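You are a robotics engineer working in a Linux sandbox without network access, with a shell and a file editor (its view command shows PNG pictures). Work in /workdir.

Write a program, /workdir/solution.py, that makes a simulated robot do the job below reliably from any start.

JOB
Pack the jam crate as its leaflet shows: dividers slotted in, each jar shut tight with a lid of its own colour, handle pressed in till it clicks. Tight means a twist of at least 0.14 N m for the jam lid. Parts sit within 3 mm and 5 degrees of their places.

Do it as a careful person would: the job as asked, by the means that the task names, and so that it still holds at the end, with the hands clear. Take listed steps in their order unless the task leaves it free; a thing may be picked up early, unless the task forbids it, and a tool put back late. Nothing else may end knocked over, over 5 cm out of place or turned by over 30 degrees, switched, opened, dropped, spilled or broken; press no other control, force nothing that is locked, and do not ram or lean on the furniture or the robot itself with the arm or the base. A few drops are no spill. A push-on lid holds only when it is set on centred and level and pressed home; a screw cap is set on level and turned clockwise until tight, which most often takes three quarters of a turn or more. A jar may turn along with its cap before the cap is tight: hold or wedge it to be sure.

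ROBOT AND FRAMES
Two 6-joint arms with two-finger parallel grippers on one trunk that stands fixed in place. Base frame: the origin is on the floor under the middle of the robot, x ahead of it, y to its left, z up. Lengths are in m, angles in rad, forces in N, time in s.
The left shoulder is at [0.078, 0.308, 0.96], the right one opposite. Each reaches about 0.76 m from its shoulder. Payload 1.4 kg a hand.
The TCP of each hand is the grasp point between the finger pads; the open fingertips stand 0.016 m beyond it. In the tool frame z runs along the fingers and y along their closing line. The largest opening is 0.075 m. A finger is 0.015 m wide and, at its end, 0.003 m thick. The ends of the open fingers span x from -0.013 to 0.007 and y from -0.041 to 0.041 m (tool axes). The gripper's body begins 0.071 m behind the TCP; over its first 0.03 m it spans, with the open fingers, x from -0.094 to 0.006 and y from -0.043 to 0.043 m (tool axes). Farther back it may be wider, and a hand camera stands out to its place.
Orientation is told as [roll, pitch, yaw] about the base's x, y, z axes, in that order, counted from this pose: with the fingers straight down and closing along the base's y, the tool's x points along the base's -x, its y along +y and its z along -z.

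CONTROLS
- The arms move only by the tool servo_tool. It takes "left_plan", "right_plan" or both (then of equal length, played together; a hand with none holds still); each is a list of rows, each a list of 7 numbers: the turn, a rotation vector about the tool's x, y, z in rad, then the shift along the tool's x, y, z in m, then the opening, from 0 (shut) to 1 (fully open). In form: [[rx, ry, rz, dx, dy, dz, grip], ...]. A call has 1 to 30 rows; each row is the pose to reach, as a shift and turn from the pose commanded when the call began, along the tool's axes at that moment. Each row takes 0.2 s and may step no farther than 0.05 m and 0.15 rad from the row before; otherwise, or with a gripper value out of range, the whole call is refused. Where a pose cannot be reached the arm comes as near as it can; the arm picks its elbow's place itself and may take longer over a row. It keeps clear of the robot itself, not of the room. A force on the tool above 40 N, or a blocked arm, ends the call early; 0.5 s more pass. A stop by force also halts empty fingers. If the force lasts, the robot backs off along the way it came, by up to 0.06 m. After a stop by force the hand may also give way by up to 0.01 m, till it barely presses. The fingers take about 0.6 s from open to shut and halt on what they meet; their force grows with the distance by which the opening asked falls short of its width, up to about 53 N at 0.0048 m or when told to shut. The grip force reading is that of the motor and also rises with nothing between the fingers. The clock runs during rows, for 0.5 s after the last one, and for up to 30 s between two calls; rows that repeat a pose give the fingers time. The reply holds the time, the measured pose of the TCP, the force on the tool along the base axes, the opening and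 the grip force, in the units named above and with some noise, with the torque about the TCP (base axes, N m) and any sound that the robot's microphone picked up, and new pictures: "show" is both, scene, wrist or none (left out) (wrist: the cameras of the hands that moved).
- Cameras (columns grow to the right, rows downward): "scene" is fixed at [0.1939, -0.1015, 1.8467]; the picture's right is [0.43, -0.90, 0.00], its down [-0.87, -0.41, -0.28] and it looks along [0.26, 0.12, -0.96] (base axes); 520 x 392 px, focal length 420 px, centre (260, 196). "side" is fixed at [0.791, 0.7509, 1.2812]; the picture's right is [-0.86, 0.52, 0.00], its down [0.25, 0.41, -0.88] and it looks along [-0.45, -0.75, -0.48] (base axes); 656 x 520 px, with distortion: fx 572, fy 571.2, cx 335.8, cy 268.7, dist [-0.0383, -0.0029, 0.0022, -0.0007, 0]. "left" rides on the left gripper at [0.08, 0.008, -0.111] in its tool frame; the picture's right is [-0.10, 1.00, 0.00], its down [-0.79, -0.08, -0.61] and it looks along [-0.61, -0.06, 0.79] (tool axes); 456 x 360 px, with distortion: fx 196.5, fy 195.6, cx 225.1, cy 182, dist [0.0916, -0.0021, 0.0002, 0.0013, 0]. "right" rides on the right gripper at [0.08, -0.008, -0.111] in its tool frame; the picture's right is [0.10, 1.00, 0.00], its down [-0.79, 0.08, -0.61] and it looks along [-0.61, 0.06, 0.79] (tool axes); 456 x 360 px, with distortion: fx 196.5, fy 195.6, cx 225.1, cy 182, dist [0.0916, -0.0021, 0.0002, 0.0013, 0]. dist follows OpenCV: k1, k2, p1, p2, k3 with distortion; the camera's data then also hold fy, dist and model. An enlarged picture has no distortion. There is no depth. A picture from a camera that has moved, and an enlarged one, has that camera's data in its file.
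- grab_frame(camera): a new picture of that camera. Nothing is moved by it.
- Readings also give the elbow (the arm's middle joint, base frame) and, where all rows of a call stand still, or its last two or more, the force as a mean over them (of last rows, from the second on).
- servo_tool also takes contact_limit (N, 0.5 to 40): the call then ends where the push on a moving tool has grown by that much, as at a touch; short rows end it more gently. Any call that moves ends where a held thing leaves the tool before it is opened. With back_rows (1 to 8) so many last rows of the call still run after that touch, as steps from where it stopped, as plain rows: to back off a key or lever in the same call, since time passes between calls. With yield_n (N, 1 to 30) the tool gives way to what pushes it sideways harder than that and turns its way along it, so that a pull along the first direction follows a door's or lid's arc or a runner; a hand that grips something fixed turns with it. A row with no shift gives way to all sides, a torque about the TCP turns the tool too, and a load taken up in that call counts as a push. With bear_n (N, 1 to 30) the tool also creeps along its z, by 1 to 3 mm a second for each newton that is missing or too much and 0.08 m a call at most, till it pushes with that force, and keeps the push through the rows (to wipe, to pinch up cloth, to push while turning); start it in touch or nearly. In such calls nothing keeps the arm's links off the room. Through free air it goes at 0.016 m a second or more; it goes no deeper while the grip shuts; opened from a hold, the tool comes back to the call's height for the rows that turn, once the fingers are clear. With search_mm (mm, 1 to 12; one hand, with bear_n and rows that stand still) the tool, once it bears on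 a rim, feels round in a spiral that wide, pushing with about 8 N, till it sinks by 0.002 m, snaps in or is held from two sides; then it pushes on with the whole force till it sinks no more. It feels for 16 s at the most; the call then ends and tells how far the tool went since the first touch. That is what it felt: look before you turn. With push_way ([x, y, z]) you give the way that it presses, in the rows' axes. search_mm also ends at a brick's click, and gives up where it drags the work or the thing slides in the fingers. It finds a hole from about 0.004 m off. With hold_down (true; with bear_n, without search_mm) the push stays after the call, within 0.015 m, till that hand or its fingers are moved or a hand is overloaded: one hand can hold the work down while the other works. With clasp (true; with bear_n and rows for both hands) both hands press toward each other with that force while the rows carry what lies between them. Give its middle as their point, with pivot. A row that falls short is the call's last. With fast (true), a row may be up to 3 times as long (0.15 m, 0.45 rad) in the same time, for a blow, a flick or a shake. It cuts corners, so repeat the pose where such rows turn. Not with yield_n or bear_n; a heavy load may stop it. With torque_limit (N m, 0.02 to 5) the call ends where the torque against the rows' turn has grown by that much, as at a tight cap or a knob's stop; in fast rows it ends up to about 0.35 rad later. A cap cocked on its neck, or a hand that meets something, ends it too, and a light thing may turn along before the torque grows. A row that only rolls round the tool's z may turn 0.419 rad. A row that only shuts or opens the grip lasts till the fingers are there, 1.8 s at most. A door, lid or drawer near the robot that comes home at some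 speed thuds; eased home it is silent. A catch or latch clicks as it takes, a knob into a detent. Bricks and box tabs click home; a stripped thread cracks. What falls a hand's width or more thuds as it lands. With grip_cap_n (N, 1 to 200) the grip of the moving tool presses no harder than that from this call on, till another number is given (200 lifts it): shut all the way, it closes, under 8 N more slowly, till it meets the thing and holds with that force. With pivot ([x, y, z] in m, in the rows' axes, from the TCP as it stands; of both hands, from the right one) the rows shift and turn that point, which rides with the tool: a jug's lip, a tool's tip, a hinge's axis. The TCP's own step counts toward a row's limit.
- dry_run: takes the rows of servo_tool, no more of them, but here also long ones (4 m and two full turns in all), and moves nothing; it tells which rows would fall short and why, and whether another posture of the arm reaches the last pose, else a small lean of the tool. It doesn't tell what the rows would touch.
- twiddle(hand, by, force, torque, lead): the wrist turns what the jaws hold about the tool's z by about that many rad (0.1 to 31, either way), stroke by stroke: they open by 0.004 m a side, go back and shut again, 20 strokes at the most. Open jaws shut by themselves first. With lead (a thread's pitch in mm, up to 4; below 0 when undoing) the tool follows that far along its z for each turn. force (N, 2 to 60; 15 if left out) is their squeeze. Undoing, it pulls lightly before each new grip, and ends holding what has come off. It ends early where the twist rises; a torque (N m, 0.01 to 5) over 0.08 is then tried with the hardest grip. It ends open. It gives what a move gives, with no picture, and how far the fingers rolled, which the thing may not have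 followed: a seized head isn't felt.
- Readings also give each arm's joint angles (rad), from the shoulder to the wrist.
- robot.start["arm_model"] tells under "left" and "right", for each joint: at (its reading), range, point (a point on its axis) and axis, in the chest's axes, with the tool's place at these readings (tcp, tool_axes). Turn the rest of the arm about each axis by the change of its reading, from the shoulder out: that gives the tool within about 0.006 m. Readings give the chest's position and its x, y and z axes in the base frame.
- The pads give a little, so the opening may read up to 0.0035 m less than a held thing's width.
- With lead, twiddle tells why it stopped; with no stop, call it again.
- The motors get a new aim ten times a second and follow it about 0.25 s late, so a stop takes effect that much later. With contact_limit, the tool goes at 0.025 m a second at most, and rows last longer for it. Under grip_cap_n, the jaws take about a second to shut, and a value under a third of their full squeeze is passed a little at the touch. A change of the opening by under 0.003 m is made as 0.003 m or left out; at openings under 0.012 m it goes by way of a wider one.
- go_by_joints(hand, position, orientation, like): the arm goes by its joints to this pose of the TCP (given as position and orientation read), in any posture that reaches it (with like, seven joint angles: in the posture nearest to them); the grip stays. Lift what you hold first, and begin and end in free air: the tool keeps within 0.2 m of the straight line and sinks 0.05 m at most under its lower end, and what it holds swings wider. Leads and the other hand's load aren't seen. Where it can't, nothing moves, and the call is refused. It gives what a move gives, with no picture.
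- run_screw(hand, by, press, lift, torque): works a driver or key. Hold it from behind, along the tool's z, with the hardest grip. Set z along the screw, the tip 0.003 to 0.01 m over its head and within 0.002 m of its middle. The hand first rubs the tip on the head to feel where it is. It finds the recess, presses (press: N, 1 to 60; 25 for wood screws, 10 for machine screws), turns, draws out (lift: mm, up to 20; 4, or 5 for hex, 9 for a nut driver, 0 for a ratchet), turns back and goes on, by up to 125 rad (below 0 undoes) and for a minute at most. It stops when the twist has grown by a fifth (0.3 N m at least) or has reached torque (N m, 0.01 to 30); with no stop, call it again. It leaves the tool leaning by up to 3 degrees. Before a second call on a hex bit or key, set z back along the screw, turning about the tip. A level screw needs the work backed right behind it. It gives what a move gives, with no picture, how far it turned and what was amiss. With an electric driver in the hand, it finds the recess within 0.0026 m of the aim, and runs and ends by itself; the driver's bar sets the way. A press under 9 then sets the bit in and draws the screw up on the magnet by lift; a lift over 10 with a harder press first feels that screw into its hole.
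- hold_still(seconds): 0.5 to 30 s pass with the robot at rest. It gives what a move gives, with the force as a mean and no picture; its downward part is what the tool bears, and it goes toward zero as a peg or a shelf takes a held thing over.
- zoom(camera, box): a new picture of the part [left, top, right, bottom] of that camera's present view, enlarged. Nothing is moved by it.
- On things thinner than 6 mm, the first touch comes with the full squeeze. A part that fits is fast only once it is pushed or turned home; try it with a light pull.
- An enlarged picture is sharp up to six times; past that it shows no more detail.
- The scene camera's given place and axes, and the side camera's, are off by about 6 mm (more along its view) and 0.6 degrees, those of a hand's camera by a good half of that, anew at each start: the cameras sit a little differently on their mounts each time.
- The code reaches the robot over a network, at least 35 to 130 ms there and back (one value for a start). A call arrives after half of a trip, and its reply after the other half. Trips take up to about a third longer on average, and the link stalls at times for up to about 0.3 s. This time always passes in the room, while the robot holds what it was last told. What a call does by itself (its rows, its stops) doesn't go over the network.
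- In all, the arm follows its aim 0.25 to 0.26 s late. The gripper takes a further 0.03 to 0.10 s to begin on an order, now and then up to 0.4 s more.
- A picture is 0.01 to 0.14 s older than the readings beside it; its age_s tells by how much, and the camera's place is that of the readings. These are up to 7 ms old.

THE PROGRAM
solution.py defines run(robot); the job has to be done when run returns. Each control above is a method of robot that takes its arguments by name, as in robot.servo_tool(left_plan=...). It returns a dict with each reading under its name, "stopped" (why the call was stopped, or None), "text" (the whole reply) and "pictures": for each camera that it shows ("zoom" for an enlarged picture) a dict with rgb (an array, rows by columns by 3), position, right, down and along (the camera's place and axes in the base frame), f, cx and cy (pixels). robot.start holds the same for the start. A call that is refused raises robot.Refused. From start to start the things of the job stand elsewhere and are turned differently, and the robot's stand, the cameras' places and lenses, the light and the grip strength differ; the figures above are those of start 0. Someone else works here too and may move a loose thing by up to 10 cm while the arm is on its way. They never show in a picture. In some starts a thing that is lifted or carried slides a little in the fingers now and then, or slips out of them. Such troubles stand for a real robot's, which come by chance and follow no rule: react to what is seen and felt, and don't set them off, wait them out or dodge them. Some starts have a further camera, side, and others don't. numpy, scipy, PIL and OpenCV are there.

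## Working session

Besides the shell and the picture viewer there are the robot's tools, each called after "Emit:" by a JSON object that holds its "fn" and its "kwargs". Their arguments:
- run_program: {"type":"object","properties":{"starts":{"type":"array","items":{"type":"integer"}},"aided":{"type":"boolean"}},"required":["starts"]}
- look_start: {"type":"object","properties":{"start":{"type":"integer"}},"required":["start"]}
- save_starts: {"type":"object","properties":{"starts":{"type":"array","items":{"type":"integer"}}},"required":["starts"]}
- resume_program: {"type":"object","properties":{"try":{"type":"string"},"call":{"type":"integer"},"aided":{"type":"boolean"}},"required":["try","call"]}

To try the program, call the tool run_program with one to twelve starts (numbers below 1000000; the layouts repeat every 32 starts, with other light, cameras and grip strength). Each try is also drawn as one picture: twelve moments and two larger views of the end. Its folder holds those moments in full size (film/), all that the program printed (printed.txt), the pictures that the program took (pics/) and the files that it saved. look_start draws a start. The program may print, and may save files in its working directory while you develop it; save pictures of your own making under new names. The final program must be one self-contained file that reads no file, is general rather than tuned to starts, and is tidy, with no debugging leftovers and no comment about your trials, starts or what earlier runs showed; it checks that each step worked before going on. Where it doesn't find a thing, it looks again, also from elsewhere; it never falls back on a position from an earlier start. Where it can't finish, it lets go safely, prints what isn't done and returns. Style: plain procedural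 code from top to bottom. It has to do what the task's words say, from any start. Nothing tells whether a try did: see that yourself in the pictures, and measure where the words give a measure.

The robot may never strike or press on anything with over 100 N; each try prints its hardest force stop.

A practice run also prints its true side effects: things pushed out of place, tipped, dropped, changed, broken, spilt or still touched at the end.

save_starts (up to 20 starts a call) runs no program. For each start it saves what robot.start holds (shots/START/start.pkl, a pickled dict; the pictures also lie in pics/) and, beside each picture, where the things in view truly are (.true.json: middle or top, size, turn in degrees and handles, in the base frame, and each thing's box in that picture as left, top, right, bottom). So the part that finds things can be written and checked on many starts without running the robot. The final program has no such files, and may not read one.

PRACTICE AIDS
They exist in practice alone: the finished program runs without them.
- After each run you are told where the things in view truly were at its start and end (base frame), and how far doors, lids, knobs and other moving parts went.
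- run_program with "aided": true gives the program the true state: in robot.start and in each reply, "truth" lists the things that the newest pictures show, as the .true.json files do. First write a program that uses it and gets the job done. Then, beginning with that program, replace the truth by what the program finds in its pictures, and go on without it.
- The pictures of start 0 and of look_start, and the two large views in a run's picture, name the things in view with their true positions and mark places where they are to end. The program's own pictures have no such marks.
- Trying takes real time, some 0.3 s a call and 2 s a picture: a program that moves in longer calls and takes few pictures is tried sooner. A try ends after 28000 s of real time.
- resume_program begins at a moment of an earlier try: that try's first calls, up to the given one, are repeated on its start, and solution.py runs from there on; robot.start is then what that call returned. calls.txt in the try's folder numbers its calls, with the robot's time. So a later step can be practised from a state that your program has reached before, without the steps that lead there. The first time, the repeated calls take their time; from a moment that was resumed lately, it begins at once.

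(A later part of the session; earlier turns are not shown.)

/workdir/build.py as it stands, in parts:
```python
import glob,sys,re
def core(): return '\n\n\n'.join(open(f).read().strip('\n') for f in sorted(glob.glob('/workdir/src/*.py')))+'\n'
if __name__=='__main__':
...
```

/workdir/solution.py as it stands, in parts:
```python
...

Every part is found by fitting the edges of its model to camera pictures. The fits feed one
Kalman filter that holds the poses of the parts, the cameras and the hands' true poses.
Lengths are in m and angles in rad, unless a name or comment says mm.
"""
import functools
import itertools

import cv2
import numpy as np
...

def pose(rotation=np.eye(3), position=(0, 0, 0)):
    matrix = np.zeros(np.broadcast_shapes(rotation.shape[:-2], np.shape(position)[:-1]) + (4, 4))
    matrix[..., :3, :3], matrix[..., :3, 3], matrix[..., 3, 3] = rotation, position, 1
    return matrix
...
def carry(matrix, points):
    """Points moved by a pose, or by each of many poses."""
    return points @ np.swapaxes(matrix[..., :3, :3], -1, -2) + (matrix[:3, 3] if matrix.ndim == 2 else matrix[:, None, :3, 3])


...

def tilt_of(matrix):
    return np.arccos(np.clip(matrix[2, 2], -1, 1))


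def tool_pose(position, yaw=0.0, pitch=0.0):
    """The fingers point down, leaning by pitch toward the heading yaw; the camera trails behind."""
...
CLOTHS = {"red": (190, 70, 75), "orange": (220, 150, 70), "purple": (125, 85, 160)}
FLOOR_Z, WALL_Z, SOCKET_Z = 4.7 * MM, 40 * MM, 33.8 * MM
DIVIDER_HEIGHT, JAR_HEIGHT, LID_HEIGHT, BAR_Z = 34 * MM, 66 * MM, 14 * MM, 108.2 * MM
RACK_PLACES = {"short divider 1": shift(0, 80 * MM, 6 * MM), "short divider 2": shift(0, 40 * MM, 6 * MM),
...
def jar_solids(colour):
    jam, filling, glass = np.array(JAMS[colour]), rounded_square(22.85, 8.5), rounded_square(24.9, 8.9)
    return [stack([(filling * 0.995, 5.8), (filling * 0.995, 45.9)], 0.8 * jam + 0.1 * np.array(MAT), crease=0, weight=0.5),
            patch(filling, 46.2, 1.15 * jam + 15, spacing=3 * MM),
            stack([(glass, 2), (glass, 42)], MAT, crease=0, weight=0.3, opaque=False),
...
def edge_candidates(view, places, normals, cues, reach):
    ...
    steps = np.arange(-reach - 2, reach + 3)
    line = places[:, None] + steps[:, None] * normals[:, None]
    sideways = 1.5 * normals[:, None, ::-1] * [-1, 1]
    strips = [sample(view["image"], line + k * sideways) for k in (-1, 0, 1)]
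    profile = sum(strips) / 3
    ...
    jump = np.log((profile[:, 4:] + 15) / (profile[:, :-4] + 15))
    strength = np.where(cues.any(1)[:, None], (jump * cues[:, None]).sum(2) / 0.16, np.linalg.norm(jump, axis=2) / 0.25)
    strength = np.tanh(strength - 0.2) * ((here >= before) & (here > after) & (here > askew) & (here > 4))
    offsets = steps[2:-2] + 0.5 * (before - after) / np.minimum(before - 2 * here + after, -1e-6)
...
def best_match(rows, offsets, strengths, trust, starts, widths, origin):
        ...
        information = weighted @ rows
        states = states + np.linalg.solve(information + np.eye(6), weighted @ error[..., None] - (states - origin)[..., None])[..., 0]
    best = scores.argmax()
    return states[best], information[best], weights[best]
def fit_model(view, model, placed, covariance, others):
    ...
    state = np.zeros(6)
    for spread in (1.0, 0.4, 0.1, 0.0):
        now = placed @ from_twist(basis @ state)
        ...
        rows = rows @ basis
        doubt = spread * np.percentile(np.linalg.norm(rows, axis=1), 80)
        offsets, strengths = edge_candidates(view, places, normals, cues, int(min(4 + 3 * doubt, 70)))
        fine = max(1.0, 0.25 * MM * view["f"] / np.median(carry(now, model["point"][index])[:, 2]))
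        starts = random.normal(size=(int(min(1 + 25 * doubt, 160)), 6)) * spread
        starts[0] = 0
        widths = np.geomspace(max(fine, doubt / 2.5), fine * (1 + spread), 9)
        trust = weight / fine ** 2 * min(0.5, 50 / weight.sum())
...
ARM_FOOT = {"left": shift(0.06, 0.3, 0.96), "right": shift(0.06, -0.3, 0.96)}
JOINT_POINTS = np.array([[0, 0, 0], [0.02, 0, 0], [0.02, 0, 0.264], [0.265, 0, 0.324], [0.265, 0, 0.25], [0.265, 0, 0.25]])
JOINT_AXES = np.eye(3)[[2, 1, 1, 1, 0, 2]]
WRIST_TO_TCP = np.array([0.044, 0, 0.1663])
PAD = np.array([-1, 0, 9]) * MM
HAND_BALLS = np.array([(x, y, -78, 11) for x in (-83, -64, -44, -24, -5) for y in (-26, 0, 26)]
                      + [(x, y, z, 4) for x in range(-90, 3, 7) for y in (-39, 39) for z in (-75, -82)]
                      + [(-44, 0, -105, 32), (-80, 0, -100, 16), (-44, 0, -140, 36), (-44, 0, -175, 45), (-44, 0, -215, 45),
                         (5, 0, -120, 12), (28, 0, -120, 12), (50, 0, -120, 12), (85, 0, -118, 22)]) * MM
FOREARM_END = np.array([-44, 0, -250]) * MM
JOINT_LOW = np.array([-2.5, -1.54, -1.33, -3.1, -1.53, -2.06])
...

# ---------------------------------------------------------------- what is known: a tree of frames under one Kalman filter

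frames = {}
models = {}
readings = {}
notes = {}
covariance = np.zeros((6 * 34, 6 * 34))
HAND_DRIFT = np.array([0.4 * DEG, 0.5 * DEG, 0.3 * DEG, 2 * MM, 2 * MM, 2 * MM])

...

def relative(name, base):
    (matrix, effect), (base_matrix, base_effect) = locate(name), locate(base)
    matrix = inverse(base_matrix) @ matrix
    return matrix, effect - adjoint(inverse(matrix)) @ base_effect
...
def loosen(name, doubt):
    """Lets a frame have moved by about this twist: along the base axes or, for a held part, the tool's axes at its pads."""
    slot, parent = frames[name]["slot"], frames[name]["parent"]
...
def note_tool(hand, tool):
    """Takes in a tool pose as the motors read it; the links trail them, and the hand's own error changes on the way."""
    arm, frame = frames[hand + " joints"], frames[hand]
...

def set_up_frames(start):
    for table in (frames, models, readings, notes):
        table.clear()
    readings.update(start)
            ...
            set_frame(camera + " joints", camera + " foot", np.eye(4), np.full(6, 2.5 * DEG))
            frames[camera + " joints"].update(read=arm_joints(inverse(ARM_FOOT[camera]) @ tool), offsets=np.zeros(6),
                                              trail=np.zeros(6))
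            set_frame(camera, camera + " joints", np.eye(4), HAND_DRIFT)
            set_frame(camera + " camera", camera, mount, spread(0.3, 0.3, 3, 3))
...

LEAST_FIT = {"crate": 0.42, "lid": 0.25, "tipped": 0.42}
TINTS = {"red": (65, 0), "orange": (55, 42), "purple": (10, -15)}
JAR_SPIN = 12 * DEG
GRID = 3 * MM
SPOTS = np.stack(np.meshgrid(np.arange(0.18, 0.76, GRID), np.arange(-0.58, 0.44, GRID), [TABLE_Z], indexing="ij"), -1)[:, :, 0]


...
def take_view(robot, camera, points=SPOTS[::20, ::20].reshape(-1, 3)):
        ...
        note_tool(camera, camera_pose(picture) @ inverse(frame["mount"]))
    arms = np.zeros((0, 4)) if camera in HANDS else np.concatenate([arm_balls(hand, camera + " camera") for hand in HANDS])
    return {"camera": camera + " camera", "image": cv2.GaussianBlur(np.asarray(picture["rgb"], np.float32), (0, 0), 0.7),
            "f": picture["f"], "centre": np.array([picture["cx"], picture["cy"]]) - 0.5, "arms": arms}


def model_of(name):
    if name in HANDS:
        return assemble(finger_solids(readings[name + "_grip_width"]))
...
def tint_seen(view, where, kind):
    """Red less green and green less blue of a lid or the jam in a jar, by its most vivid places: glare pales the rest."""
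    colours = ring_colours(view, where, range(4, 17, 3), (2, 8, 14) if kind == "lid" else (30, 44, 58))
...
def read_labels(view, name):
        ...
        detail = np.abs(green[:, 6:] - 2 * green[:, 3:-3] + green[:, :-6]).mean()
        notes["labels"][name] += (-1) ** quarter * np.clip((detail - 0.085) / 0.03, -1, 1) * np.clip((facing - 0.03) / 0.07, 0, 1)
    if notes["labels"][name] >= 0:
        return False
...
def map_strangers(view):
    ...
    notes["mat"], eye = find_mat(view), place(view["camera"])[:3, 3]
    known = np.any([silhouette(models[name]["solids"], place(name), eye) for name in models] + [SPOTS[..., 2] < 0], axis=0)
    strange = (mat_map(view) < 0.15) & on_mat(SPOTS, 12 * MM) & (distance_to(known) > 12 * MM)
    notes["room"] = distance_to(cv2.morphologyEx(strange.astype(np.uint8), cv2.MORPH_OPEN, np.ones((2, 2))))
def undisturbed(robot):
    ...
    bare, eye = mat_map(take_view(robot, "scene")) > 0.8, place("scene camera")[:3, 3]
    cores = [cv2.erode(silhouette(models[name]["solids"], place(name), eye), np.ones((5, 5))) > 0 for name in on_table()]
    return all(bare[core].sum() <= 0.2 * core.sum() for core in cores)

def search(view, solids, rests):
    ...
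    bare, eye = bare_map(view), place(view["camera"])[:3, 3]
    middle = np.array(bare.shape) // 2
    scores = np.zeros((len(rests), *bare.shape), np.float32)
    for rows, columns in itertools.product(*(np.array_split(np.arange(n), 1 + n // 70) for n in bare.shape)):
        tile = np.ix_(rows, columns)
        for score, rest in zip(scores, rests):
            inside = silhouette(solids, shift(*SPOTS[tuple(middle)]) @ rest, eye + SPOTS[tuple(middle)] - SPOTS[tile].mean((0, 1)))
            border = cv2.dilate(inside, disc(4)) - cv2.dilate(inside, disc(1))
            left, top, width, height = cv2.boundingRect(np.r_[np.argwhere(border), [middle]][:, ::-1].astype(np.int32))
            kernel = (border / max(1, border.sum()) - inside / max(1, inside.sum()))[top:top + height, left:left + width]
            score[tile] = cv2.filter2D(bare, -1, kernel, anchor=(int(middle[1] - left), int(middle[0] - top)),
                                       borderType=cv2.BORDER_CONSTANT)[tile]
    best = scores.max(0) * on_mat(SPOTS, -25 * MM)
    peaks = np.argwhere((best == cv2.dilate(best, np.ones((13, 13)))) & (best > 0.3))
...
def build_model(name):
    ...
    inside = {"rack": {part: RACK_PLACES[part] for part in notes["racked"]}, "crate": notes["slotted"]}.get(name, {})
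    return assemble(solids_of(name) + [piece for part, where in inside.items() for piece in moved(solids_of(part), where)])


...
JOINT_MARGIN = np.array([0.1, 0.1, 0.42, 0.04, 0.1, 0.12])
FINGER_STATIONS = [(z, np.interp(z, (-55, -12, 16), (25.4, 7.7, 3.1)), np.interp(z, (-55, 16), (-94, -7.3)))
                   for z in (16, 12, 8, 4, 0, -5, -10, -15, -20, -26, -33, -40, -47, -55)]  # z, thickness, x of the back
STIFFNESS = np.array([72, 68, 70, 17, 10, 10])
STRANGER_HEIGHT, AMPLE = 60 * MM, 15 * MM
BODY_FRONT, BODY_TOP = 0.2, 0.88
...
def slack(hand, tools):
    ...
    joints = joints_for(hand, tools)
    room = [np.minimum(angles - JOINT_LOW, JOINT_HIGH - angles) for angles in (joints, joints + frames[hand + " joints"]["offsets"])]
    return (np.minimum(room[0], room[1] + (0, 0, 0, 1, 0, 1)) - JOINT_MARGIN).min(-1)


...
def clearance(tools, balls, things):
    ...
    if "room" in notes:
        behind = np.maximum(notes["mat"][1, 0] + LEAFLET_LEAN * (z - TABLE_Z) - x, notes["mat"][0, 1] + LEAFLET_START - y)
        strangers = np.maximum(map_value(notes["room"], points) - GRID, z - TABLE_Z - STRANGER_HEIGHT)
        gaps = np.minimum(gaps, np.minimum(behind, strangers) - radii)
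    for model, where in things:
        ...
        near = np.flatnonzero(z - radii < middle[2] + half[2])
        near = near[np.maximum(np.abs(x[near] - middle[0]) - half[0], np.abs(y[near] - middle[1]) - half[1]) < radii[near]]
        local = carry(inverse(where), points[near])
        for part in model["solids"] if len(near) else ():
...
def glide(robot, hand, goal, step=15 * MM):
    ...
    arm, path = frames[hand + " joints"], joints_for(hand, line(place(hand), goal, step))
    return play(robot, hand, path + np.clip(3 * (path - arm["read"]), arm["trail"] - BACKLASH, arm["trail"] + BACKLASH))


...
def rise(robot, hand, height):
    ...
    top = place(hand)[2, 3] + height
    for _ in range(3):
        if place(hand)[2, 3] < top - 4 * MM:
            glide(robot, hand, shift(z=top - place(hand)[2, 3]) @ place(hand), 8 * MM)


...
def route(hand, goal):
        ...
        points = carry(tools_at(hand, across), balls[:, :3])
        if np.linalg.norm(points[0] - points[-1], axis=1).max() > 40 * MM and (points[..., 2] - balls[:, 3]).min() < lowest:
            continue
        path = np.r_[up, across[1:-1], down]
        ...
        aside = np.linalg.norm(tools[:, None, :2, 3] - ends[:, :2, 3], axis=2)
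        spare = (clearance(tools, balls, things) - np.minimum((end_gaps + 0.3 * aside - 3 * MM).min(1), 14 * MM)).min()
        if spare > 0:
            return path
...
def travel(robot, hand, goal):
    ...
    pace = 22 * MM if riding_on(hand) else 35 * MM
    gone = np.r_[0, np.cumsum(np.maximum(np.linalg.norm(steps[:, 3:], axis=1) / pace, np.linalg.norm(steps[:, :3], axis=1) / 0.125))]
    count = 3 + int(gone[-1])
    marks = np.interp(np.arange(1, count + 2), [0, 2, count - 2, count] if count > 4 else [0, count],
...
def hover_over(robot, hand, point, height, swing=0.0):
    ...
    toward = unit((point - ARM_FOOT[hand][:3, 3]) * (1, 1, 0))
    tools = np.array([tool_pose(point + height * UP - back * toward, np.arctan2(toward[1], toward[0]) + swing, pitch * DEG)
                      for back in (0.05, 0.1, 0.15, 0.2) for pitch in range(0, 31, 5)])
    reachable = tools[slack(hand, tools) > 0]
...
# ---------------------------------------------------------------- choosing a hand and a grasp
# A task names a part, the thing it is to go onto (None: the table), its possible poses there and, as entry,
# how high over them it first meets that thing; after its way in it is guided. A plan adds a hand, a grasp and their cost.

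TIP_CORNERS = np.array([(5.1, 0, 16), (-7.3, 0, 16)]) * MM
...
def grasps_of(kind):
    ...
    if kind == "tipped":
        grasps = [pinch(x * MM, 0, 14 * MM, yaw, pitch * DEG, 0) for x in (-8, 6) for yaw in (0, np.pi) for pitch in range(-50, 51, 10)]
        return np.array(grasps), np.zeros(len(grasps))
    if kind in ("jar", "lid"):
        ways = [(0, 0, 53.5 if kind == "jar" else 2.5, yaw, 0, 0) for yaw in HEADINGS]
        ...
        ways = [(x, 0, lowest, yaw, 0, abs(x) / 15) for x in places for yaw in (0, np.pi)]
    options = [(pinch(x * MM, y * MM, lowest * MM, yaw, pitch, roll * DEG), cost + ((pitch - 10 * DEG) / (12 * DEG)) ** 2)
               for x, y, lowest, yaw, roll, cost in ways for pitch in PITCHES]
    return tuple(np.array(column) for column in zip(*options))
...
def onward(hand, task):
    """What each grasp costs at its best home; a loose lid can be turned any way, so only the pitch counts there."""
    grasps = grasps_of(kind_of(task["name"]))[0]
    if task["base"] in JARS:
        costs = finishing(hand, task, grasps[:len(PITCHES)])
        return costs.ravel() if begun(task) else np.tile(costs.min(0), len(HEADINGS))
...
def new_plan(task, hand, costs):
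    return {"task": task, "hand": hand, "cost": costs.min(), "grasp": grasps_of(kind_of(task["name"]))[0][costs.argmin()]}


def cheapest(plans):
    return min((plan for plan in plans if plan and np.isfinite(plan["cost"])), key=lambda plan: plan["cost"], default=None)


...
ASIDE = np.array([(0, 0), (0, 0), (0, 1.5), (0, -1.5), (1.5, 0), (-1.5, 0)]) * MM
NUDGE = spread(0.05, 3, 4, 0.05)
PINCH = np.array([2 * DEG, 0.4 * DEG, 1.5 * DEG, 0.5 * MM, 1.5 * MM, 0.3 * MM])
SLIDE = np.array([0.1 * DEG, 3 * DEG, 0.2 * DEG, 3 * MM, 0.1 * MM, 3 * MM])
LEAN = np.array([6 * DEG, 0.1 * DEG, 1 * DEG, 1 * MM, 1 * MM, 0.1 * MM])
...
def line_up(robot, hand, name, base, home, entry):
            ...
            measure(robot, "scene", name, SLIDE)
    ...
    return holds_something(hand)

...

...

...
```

```bash
cd /workdir && cat > /tmp/tidy.py <<'E'
import glob
files={f:open(f).read() for f in glob.glob('/workdir/src/*.py')}
def rep(a,b,n=1):
    hits=[f for f in files if a in files[f]]
    assert len(hits)==1 and files[hits[0]].count(a)==n,(a,hits)
    files[hits[0]]=files[hits[0]].replace(a,b)
rep('''Every part is found by fitting the edges of its model to camera pictures. The fits feed one
Kalman filter that holds the poses of the parts, the cameras and the hands' true poses.
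Lengths are in m and angles in rad, unless a name or comment says mm.
''','''Every part is found by fitting the edges of its model to camera pictures. The fits feed one
Kalman filter that holds the poses of the parts, the cameras and the hands' true poses.
For each part a hand and a grasp are chosen; the part is taken, lined up by sight, seated and
looked at again. After a setback the hands are emptied and the table is looked over anew.

A pose is a 4 x 4 matrix; a twist is a rotation vector followed by a shift.
Lengths are in m and angles in rad, unless a name or comment says mm.
''')
rep('''    return points @ np.swapaxes(matrix[..., :3, :3], -1, -2) + (matrix[:3, 3] if matrix.ndim == 2 else matrix[:, None, :3, 3])
''','''    offset = matrix[:3, 3] if matrix.ndim == 2 else matrix[:, None, :3, 3]
    return points @ np.swapaxes(matrix[..., :3, :3], -1, -2) + offset
''')
rep('''def tilt_of(matrix):
    return np.arccos(np.clip(matrix[2, 2], -1, 1))


''','')
rep('''def pose(rotation=np.eye(3), position=(0, 0, 0)):
''','''def pose(rotation=np.eye(3), position=(0, 0, 0)):
    """One pose, or a stack of them."""
''')
rep("DIVIDER_HEIGHT, JAR_HEIGHT, LID_HEIGHT, BAR_Z = 34 * MM, 66 * MM, 14 * MM, 108.2 * MM","JAR_HEIGHT, LID_HEIGHT, BAR_Z = 66 * MM, 14 * MM, 108.2 * MM")
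rep('''    jam, filling, glass = np.array(JAMS[colour]), rounded_square(22.85, 8.5), rounded_square(24.9, 8.9)
    return [stack([(filling * 0.995, 5.8), (filling * 0.995, 45.9)], 0.8 * jam + 0.1 * np.array(MAT), crease=0, weight=0.5),
''','''    """The jam's sides and surface, the glass as it shows and as an obstacle, the neck, its rim and its mouth."""
    jam, filling, glass = np.array(JAMS[colour]), rounded_square(22.85, 8.5), rounded_square(24.9, 8.9)
    behind_glass = 0.8 * jam + 0.1 * np.array(MAT)
    return [stack([(filling * 0.995, 5.8), (filling * 0.995, 45.9)], behind_glass, crease=0, weight=0.5),
''')
rep('''    line = places[:, None] + steps[:, None] * normals[:, None]
''','''    across = places[:, None] + steps[:, None] * normals[:, None]
''')
rep('''sample(view["image"], line + k * sideways)''','''sample(view["image"], across + k * sideways)''')
rep('''    strength = np.where(cues.any(1)[:, None], (jump * cues[:, None]).sum(2) / 0.16, np.linalg.norm(jump, axis=2) / 0.25)
''','''    strength = np.where(cues.any(1)[:, None], (jump * cues[:, None]).sum(2) / 0.16, np.linalg.norm(jump, axis=2) / 0.25)
''')
rep('''        states = states + np.linalg.solve(information + np.eye(6), weighted @ error[..., None] - (states - origin)[..., None])[..., 0]
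''','''        pull = weighted @ error[..., None] - (states - origin)[..., None]
        states = states + np.linalg.solve(information + np.eye(6), pull)[..., 0]
''')
rep("    for spread in (1.0, 0.4, 0.1, 0.0):","    for scatter in (1.0, 0.4, 0.1, 0.0):")
rep("doubt = spread * np.percentile","doubt = scatter * np.percentile")
rep("160)), 6)) * spread","160)), 6)) * scatter")
rep("fine * (1 + spread), 9)","fine * (1 + scatter), 9)")
rep('''JOINT_POINTS = np.array([[0, 0, 0], [0.02, 0, 0], [0.02, 0, 0.264], [0.265, 0, 0.324], [0.265, 0, 0.25], [0.265, 0, 0.25]])
''','''JOINT_POINTS = np.array([[0, 0, 0], [0.02, 0, 0], [0.02, 0, 0.264],
                         [0.265, 0, 0.324], [0.265, 0, 0.25], [0.265, 0, 0.25]])
''')
rep('''PAD = np.array([-1, 0, 9]) * MM
''','''PAD = np.array([-1, 0, 9]) * MM  # midway between the finger pads
''')
rep('''                      + [(-44, 0, -105, 32), (-80, 0, -100, 16), (-44, 0, -140, 36), (-44, 0, -175, 45), (-44, 0, -215, 45),
                         (5, 0, -120, 12), (28, 0, -120, 12), (50, 0, -120, 12), (85, 0, -118, 22)]) * MM
''','''                      + [(-44, 0, -105, 32), (-80, 0, -100, 16), (-44, 0, -140, 36), (-44, 0, -175, 45)]
                      + [(-44, 0, -215, 45), (5, 0, -120, 12), (28, 0, -120, 12), (50, 0, -120, 12)]
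                      + [(85, 0, -118, 22)]) * MM  # x, y, z, radius
''')
rep('''# ---------------------------------------------------------------- what is known: a tree of frames under one Kalman filter

frames = {}
models = {}
readings = {}
notes = {}
covariance = np.zeros((6 * 34, 6 * 34))
''','''# ---------------------------------------------------------------- what is known: a tree of frames under one filter

frames = {}  # for each frame its parent, its pose there (an arm: its joints) and its slot in the covariance
models = {}  # the shapes of the things whose place is known
readings = {}  # the robot's latest reply
notes = {}  # how far the job has got, and the maps of the table
covariance = np.zeros((6 * 34, 6 * 34))
''')
rep('''def relative(name, base):
''','''def relative(name, base):
    """Like locate, in the frame of base."""
''')
rep('''    """Lets a frame have moved by about this twist: along the base axes or, for a held part, the tool's axes at its pads."""''',
    '''    """Lets a frame have moved by about this twist, along the base axes or, for a held part, those of the pads."""''')
rep('''    """Takes in a tool pose as the motors read it; the links trail them, and the hand's own error changes on the way."""''',
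    '''    """Takes in a tool pose as the motors read it; the links trail them, and the hand's error changes on the way."""''')
rep('''def set_up_frames(start):
''','''def set_up_frames(start):
    """Enters the arms and the cameras, each where the robot says it is."""
''')
rep('''            frames[camera + " joints"].update(read=arm_joints(inverse(ARM_FOOT[camera]) @ tool), offsets=np.zeros(6),
                                              trail=np.zeros(6))
''','''            joints = arm_joints(inverse(ARM_FOOT[camera]) @ tool)
            frames[camera + " joints"].update(read=joints, offsets=np.zeros(6), trail=np.zeros(6))
''')
rep('''SPOTS = np.stack(np.meshgrid(np.arange(0.18, 0.76, GRID), np.arange(-0.58, 0.44, GRID), [TABLE_Z], indexing="ij"), -1)[:, :, 0]
''','''SPOTS = np.array([[(x, y, TABLE_Z) for y in np.arange(-0.58, 0.44, GRID)] for x in np.arange(0.18, 0.76, GRID)])
''')
rep('''    arms = np.zeros((0, 4)) if camera in HANDS else np.concatenate([arm_balls(hand, camera + " camera") for hand in HANDS])
    return {"camera": camera + " camera", "image": cv2.GaussianBlur(np.asarray(picture["rgb"], np.float32), (0, 0), 0.7),
            "f": picture["f"], "centre": np.array([picture["cx"], picture["cy"]]) - 0.5, "arms": arms}
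''','''        arms = np.zeros((0, 4))
    else:
        arms = np.concatenate([arm_balls(hand, camera + " camera") for hand in HANDS])
    image = cv2.GaussianBlur(np.asarray(picture["rgb"], np.float32), (0, 0), 0.7)
    return {"camera": camera + " camera", "image": image, "arms": arms,
            "f": picture["f"], "centre": np.array([picture["cx"], picture["cy"]]) - 0.5}
''')
rep('''    """Red less green and green less blue of a lid or the jam in a jar, by its most vivid places: glare pales the rest."""''',
    '''    """Red less green and green less blue of a lid or a jar's jam, by its most vivid places: glare pales the rest."""''')
rep('''        notes["labels"][name] += (-1) ** quarter * np.clip((detail - 0.085) / 0.03, -1, 1) * np.clip((facing - 0.03) / 0.07, 0, 1)
''','''        printed, in_sight = np.clip((detail - 0.085) / 0.03, -1, 1), np.clip((facing - 0.03) / 0.07, 0, 1)
        notes["labels"][name] += (-1) ** quarter * printed * in_sight
''')
rep('''    known = np.any([silhouette(models[name]["solids"], place(name), eye) for name in models] + [SPOTS[..., 2] < 0], axis=0)
''','''    known = np.zeros(SPOTS.shape[:2], np.uint8)
    for name in models:
        known |= silhouette(models[name]["solids"], place(name), eye)
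''')
rep('''    cores = [cv2.erode(silhouette(models[name]["solids"], place(name), eye), np.ones((5, 5))) > 0 for name in on_table()]
''','''    covered = [silhouette(models[name]["solids"], place(name), eye) for name in on_table()]
    cores = [cv2.erode(mask, np.ones((5, 5))) > 0 for mask in covered]
''')
rep('''    middle = np.array(bare.shape) // 2
    scores''','''    middle = np.array(bare.shape) // 2
    centre = SPOTS[tuple(middle)]
    scores''')
rep('''            inside = silhouette(solids, shift(*SPOTS[tuple(middle)]) @ rest, eye + SPOTS[tuple(middle)] - SPOTS[tile].mean((0, 1)))
''','''            inside = silhouette(solids, shift(*centre) @ rest, eye + centre - SPOTS[tile].mean((0, 1)))
''')
rep('''            kernel = (border / max(1, border.sum()) - inside / max(1, inside.sum()))[top:top + height, left:left + width]
            score[tile] = cv2.filter2D(bare, -1, kernel, anchor=(int(middle[1] - left), int(middle[0] - top)),
                                       borderType=cv2.BORDER_CONSTANT)[tile]
''','''            kernel = border / max(1, border.sum()) - inside / max(1, inside.sum())
            kernel, anchor = kernel[top:top + height, left:left + width], (int(middle[1] - left), int(middle[0] - top))
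            score[tile] = cv2.filter2D(bare, -1, kernel, anchor=anchor, borderType=cv2.BORDER_CONSTANT)[tile]
''')
rep('''    return assemble(solids_of(name) + [piece for part, where in inside.items() for piece in moved(solids_of(part), where)])
''','''    pieces = [piece for part, where in inside.items() for piece in moved(solids_of(part), where)]
    return assemble(solids_of(name) + pieces)
''')
rep('''STIFFNESS = np.array([72, 68, 70, 17, 10, 10])
''','''STIFFNESS = np.array([72, 68, 70, 17, 10, 10])  # N m per rad
''')
rep('''    room = [np.minimum(angles - JOINT_LOW, JOINT_HIGH - angles) for angles in (joints, joints + frames[hand + " joints"]["offsets"])]
    return (np.minimum(room[0], room[1] + (0, 0, 0, 1, 0, 1)) - JOINT_MARGIN).min(-1)
''','''    as_read, in_truth = (np.minimum(angles - JOINT_LOW, JOINT_HIGH - angles)
                         for angles in (joints, joints + frames[hand + " joints"]["offsets"]))
    return (np.minimum(as_read, in_truth + (0, 0, 0, 1, 0, 1)) - JOINT_MARGIN).min(-1)
''')
rep('''        behind = np.maximum(notes["mat"][1, 0] + LEAFLET_LEAN * (z - TABLE_Z) - x, notes["mat"][0, 1] + LEAFLET_START - y)
''','''        (_, right_end), (far_edge, _) = notes["mat"]
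        leaflets = np.maximum(far_edge + LEAFLET_LEAN * (z - TABLE_Z) - x, right_end + LEAFLET_START - y)
''')
rep("np.minimum(behind, strangers) - radii)","np.minimum(leaflets, strangers) - radii)")
rep('''        near = near[np.maximum(np.abs(x[near] - middle[0]) - half[0], np.abs(y[near] - middle[1]) - half[1]) < radii[near]]
''','''        beside = np.maximum(np.abs(x[near] - middle[0]) - half[0], np.abs(y[near] - middle[1]) - half[1])
        near = near[beside < radii[near]]
''')
rep('''    return play(robot, hand, path + np.clip(3 * (path - arm["read"]), arm["trail"] - BACKLASH, arm["trail"] + BACKLASH))
''','''    lead = np.clip(3 * (path - arm["read"]), arm["trail"] - BACKLASH, arm["trail"] + BACKLASH)
    return play(robot, hand, path + lead)
''')
rep('''        if np.linalg.norm(points[0] - points[-1], axis=1).max() > 40 * MM and (points[..., 2] - balls[:, 3]).min() < lowest:
''','''        far = np.linalg.norm(points[0] - points[-1], axis=1).max() > 40 * MM
        if far and (points[..., 2] - balls[:, 3]).min() < lowest:
''')
rep('''        spare = (clearance(tools, balls, things) - np.minimum((end_gaps + 0.3 * aside - 3 * MM).min(1), 14 * MM)).min()
''','''        needed = np.minimum((end_gaps + 0.3 * aside - 3 * MM).min(1), 14 * MM)
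        spare = (clearance(tools, balls, things) - needed).min()
''')
rep('''    gone = np.r_[0, np.cumsum(np.maximum(np.linalg.norm(steps[:, 3:], axis=1) / pace, np.linalg.norm(steps[:, :3], axis=1) / 0.125))]
''','''    in_rows = np.maximum(np.linalg.norm(steps[:, 3:], axis=1) / pace, np.linalg.norm(steps[:, :3], axis=1) / 0.125)
    gone = np.r_[0, np.cumsum(in_rows)]
''')
rep('''    tools = np.array([tool_pose(point + height * UP - back * toward, np.arctan2(toward[1], toward[0]) + swing, pitch * DEG)
''','''    heading = np.arctan2(toward[1], toward[0]) + swing
    tools = np.array([tool_pose(point + height * UP - back * toward, heading, pitch * DEG)
''')
rep('''# A task names a part, the thing it is to go onto (None: the table), its possible poses there and, as entry,
# how high over them it first meets that thing; after its way in it is guided. A plan adds a hand, a grasp and their cost.
''','''# A task names a part, the base that it is to go onto (None: the table) and its possible homes there. At the height
# entry over a home the part first meets the base, and after its way in the base guides it.
# A plan adds a hand, a grasp and their cost.
''')
rep('''        grasps = [pinch(x * MM, 0, 14 * MM, yaw, pitch * DEG, 0) for x in (-8, 6) for yaw in (0, np.pi) for pitch in range(-50, 51, 10)]
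''','''        grasps = [pinch(x * MM, 0, 14 * MM, yaw, pitch * DEG, 0)
                  for x in (-8, 6) for yaw in (0, np.pi) for pitch in range(-50, 51, 10)]
''')
rep('''    options = [(pinch(x * MM, y * MM, lowest * MM, yaw, pitch, roll * DEG), cost + ((pitch - 10 * DEG) / (12 * DEG)) ** 2)
''','''    options = [(pinch(x * MM, y * MM, lowest * MM, yaw, pitch, roll * DEG), cost + ((pitch / DEG - 10) / 12) ** 2)
''')
rep('''    return {"task": task, "hand": hand, "cost": costs.min(), "grasp": grasps_of(kind_of(task["name"]))[0][costs.argmin()]}
''','''    grasps = grasps_of(kind_of(task["name"]))[0]
    return {"task": task, "hand": hand, "cost": costs.min(), "grasp": grasps[costs.argmin()]}
''')
rep('''    return min((plan for plan in plans if plan and np.isfinite(plan["cost"])), key=lambda plan: plan["cost"], default=None)
''','''    possible = [plan for plan in plans if plan and np.isfinite(plan["cost"])]
    return min(possible, key=lambda plan: plan["cost"], default=None)
''')
rep('''        settle(robot, hand, lambda: holding_at(hand, name, base, home, entry + 4 * MM), carry(place(name, hand), feet), tries=tries)
''','''        points = carry(place(name, hand), feet)
        settle(robot, hand, lambda: holding_at(hand, name, base, home, entry + 4 * MM), points, tries=tries)
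''')
rep('''    A jar or lid that is blocked feels for its way in. Other parts would turn in the fingers, and are lifted for a new try.
''','''    A jar or lid that is blocked feels for its way in. Other parts would turn in the fingers: they are lifted again.
''')
rep('''    if np.isinf(costs.min()) or not travel(robot, hand, joints_for(hand, holding_at(hand, name, base, home, entry + 20 * MM))):
''','''    above = joints_for(hand, holding_at(hand, name, base, home, entry + 20 * MM))
    if np.isinf(costs.min()) or not travel(robot, hand, above):
''')
rep('''    tools = [upright(axis + climb * min(1, 3 * share) * UP, angle * share) @ shift(*-axis) @ place(hand) for share in shares]
''','''    tools = [upright(axis + climb * min(1, 3 * share) * UP, angle * share) @ shift(*-axis) @ place(hand)
             for share in shares]
''')
rep('''    """Looks at a part that has been let go, a divider from the side. Returns whether it is not seen out of its place."""''',
    '''    """Looks at a part that has been let go, a divider from the side. Returns False where it is out of its place."""''')
rep('''GROOVES = {"short divider 1": (-28.5 * MM, np.pi / 2), "short divider 2": (28.5 * MM, np.pi / 2), "long divider": (0, 0)}
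''','''GROOVES = {"short divider 1": (-28.5 * MM, np.pi / 2), "short divider 2": (28.5 * MM, np.pi / 2),
           "long divider": (0, 0)}  # x and yaw in the crate
''')
rep('''    """Makes sure of where the things on the table are, and searches for missing ones, if need be with the hands' cameras."""''',
    '''    """Makes sure of where the things on the table are, and searches for missing ones, if need be from the hands."""''')
rep('''        tasks = [new_task(name, jar, [LID_SEAT @ upright((0, 0, 0), yaw) for yaw in HEADINGS], JAR_HEIGHT - LID_SEAT[2, 3])
''','''        homes = [LID_SEAT @ upright((0, 0, 0), yaw) for yaw in HEADINGS]
        tasks = [new_task(name, jar, homes, JAR_HEIGHT - LID_SEAT[2, 3])
''')
rep('''    if plan is None or plan["cost"] > 7 and plan["task"]["base"] is not None and plan["task"]["name"] != "crate":
''','''    if plan is None or plan["cost"] > 7 and plan["task"]["base"] is not None:
''')
rep('''        task = new_task(name, None, [upright(spot, yaw) for spot in free_spots(name, place("crate")) for yaw in HEADINGS[::2]])
''','''        spots = free_spots(name, place("crate"))
        task = new_task(name, None, [upright(spot, yaw) for spot in spots for yaw in HEADINGS[::2]])
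''')
rep('''"pitch %.0f" % (180 - tilt_of(plan["grasp"]) / DEG)''','''"pitch %.0f" % (180 - np.arccos(plan["grasp"][2, 2]) / DEG)''')
rep('''        if any(map(riding_on, HANDS)):
            recover(robot, for_good=True)
''','''        for _ in range(3):
            if any(map(riding_on, HANDS)):
                recover(robot, for_good=True)
''')
rep('''def run(robot):
''','''def run(robot):
    """Packs the crate, empties and parks the hands, and prints what isn't done."""
''')
for f,s in files.items(): open(f,'w').write(s)
E
python3 /tmp/tidy.py && grep -n tilt_of dev/*.py | head; python3 build.py --final && awk 'length>120{print FNR": "$0}' solution.py
```

```text
dev/e10.py:10:    plan=plan_lid(name,jar); h,g,home=plan['hand'],plan['grasp'],plan['home']; say('PLAN',plan['cost'],h,tw(g),tilt_of(g)/DEG)
dev/e11.py:10:    plan=plan_transfer(name,'crate',homes); h,g,home=plan['hand'],plan['grasp'],plan['home']; say('PLAN',plan['cost'],h,tw(g),tilt_of(g)/DEG)
1920 lines
993:                    for z in (16, 12, 8, 4, 0, -5, -10, -15, -20, -26, -33, -40, -47, -55)]  # z, thickness, x of the back
1007:     return frames[hand + " foot"]["pose"] @ arm_pose(joints + frames[hand + " joints"]["offsets"]) @ frames[hand]["pose"]
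1627: # ---------------------------------------------------------------- the last stretch: sliding in, screwing on, pressing home
1771:         set_frame(name, "rack", RACK_PLACES[name], np.array([0.7 * DEG, 0.1 * DEG, 0.3 * DEG, 1 * MM, 0.3 * MM, 0.1 * MM]))
```

```bash
cd /workdir && cat > /tmp/tidy2.py <<'E'
exec(open('/tmp/tidy.py').read().split("rep('''Every part")[0])
rep('''FINGER_STATIONS = [(z, np.interp(z, (-55, -12, 16), (25.4, 7.7, 3.1)), np.interp(z, (-55, 16), (-94, -7.3)))
                   for z in (16, 12, 8, 4, 0, -5, -10, -15, -20, -26, -33, -40, -47, -55)]  # z, thickness, x of the back
''','''FINGER_STATIONS = [(z, np.interp(z, (-55, -12, 16), (25.4, 7.7, 3.1)), np.interp(z, (-55, 16), (-94, -7.3)))
                   for z in (16, 12, 8, 4, 0, -5, -10, -15, -20, -26, -33, -40, -47, -55)]  # z, thickness, back's x
''')
rep('''    return frames[hand + " foot"]["pose"] @ arm_pose(joints + frames[hand + " joints"]["offsets"]) @ frames[hand]["pose"]
''','''    """The poses that a hand truly takes at these joint readings."""
    over_foot = arm_pose(joints + frames[hand + " joints"]["offsets"])
    return frames[hand + " foot"]["pose"] @ over_foot @ frames[hand]["pose"]
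''')
rep("the last stretch: sliding in, screwing on, pressing home","sliding in, screwing on, pressing home")
rep('''        set_frame(name, "rack", RACK_PLACES[name], np.array([0.7 * DEG, 0.1 * DEG, 0.3 * DEG, 1 * MM, 0.3 * MM, 0.1 * MM]))
''','''        set_frame(name, "rack", RACK_PLACES[name], RACK_PLAY)
''')
rep('''PATIENCE = 32
''','''RACK_PLAY = np.array([0.7 * DEG, 0.1 * DEG, 0.3 * DEG, 1 * MM, 0.3 * MM, 0.1 * MM])
PATIENCE = 32  # what may be spent on one part: a step costs 1, a setback 3
''')
rep('''NUDGE = spread(0.05, 3, 4, 0.05)
PINCH = np.array([2 * DEG, 0.4 * DEG, 1.5 * DEG, 0.5 * MM, 1.5 * MM, 0.3 * MM])
''','''# How far a part may move unseen: on the table, as the fingers shut, between the pads, and in the rack.
NUDGE = spread(0.05, 3, 4, 0.05)
PINCH = np.array([2 * DEG, 0.4 * DEG, 1.5 * DEG, 0.5 * MM, 1.5 * MM, 0.3 * MM])
''')
rep('''TIGHT_TWIST, LEAST_TURN, JAR_PLAY = 0.32, 120 * DEG, 6 * DEG
''','''TIGHT_TWIST = 0.32  # N m over the usual reading: 0.14 with ample room for the joints' friction
LEAST_TURN = 120 * DEG  # a lid that binds sooner sits askew
JAR_PLAY = 6 * DEG  # how far a jar can turn in its cell, either way
''')
rep('''FLOOR_Z, WALL_Z, SOCKET_Z = 4.7 * MM, 40 * MM, 33.8 * MM
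''','''FLOOR_Z, WALL_Z, SOCKET_Z = 4.7 * MM, 40 * MM, 33.8 * MM  # heights in the crate
''')
rep('''LEAST_FIT = {"crate": 0.42, "lid": 0.25, "tipped": 0.42}
''','''LEAST_FIT = {"crate": 0.42, "lid": 0.25, "tipped": 0.42}  # the share of a model's edges that must show
''')
for f,s in files.items(): open(f,'w').write(s)
E
python3 /tmp/tidy2.py && python3 build.py --final && awk 'length>120{print FNR": "$0}' solution.py; grep -n -i -E "debug|trial|#DEV|say\(|Traced|checkpoint|open\(|pickle|truth|start [0-9]|run [0-9]" solution.py
python3 dev/mock.py - 0 5 9 2>&1 | tail -8; for s in 0 5 9; do cp /tmp/mock$s/trace.txt /tmp/new$s.txt; done
mv src src_new && cp -r bak/src_pre_tidy src && python3 dev/mock.py - 0 5 9 2>&1 | tail -8; rm -r src && mv src_new src; for s in 0 5 9; do diff /tmp/mock$s/trace.txt /tmp/new$s.txt | head -5; done; echo compared
```

```text
1926 lines
1015:    as_read, in_truth = (np.minimum(angles - JOINT_LOW, JOINT_HIGH - angles)
1017:    return (np.minimum(as_read, in_truth + (0, 0, 0, 1, 0, 1)) - JOINT_MARGIN).min(-1)
The crate is packed.
start 0 sim 882 s real 14 s
The crate is packed.
start 5 sim 813 s real 10 s
The crate is packed.
start 9 sim 883 s real 11 s
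The crate is packed.
start 0 sim 882 s real 13 s
The crate is packed.
start 5 sim 813 s real 9 s
The crate is packed.
start 9 sim 883 s real 9 s
compared
```

```bash
cd /workdir && sed -i 's/in_truth/actual/g; s/^                         for angles in (joints, joints + frames/                       for angles in (joints, joints + frames/' src/h_move.py && python3 build.py --final && sed -n 1010,1018p solution.py && cp solution.py bak/final_035.py && rm -rf bak/src_035 && cp -r src bak/src_035
```

```text
1926 lines


def slack(hand, tools):
    """By how many rad the tightest joint keeps its margin at these poses; below zero they are out of reach."""
    joints = joints_for(hand, tools)
    as_read, actual = (np.minimum(angles - JOINT_LOW, JOINT_HIGH - angles)
                       for angles in (joints, joints + frames[hand + " joints"]["offsets"]))
    return (np.minimum(as_read, actual + (0, 0, 0, 1, 0, 1)) - JOINT_MARGIN).min(-1)
```

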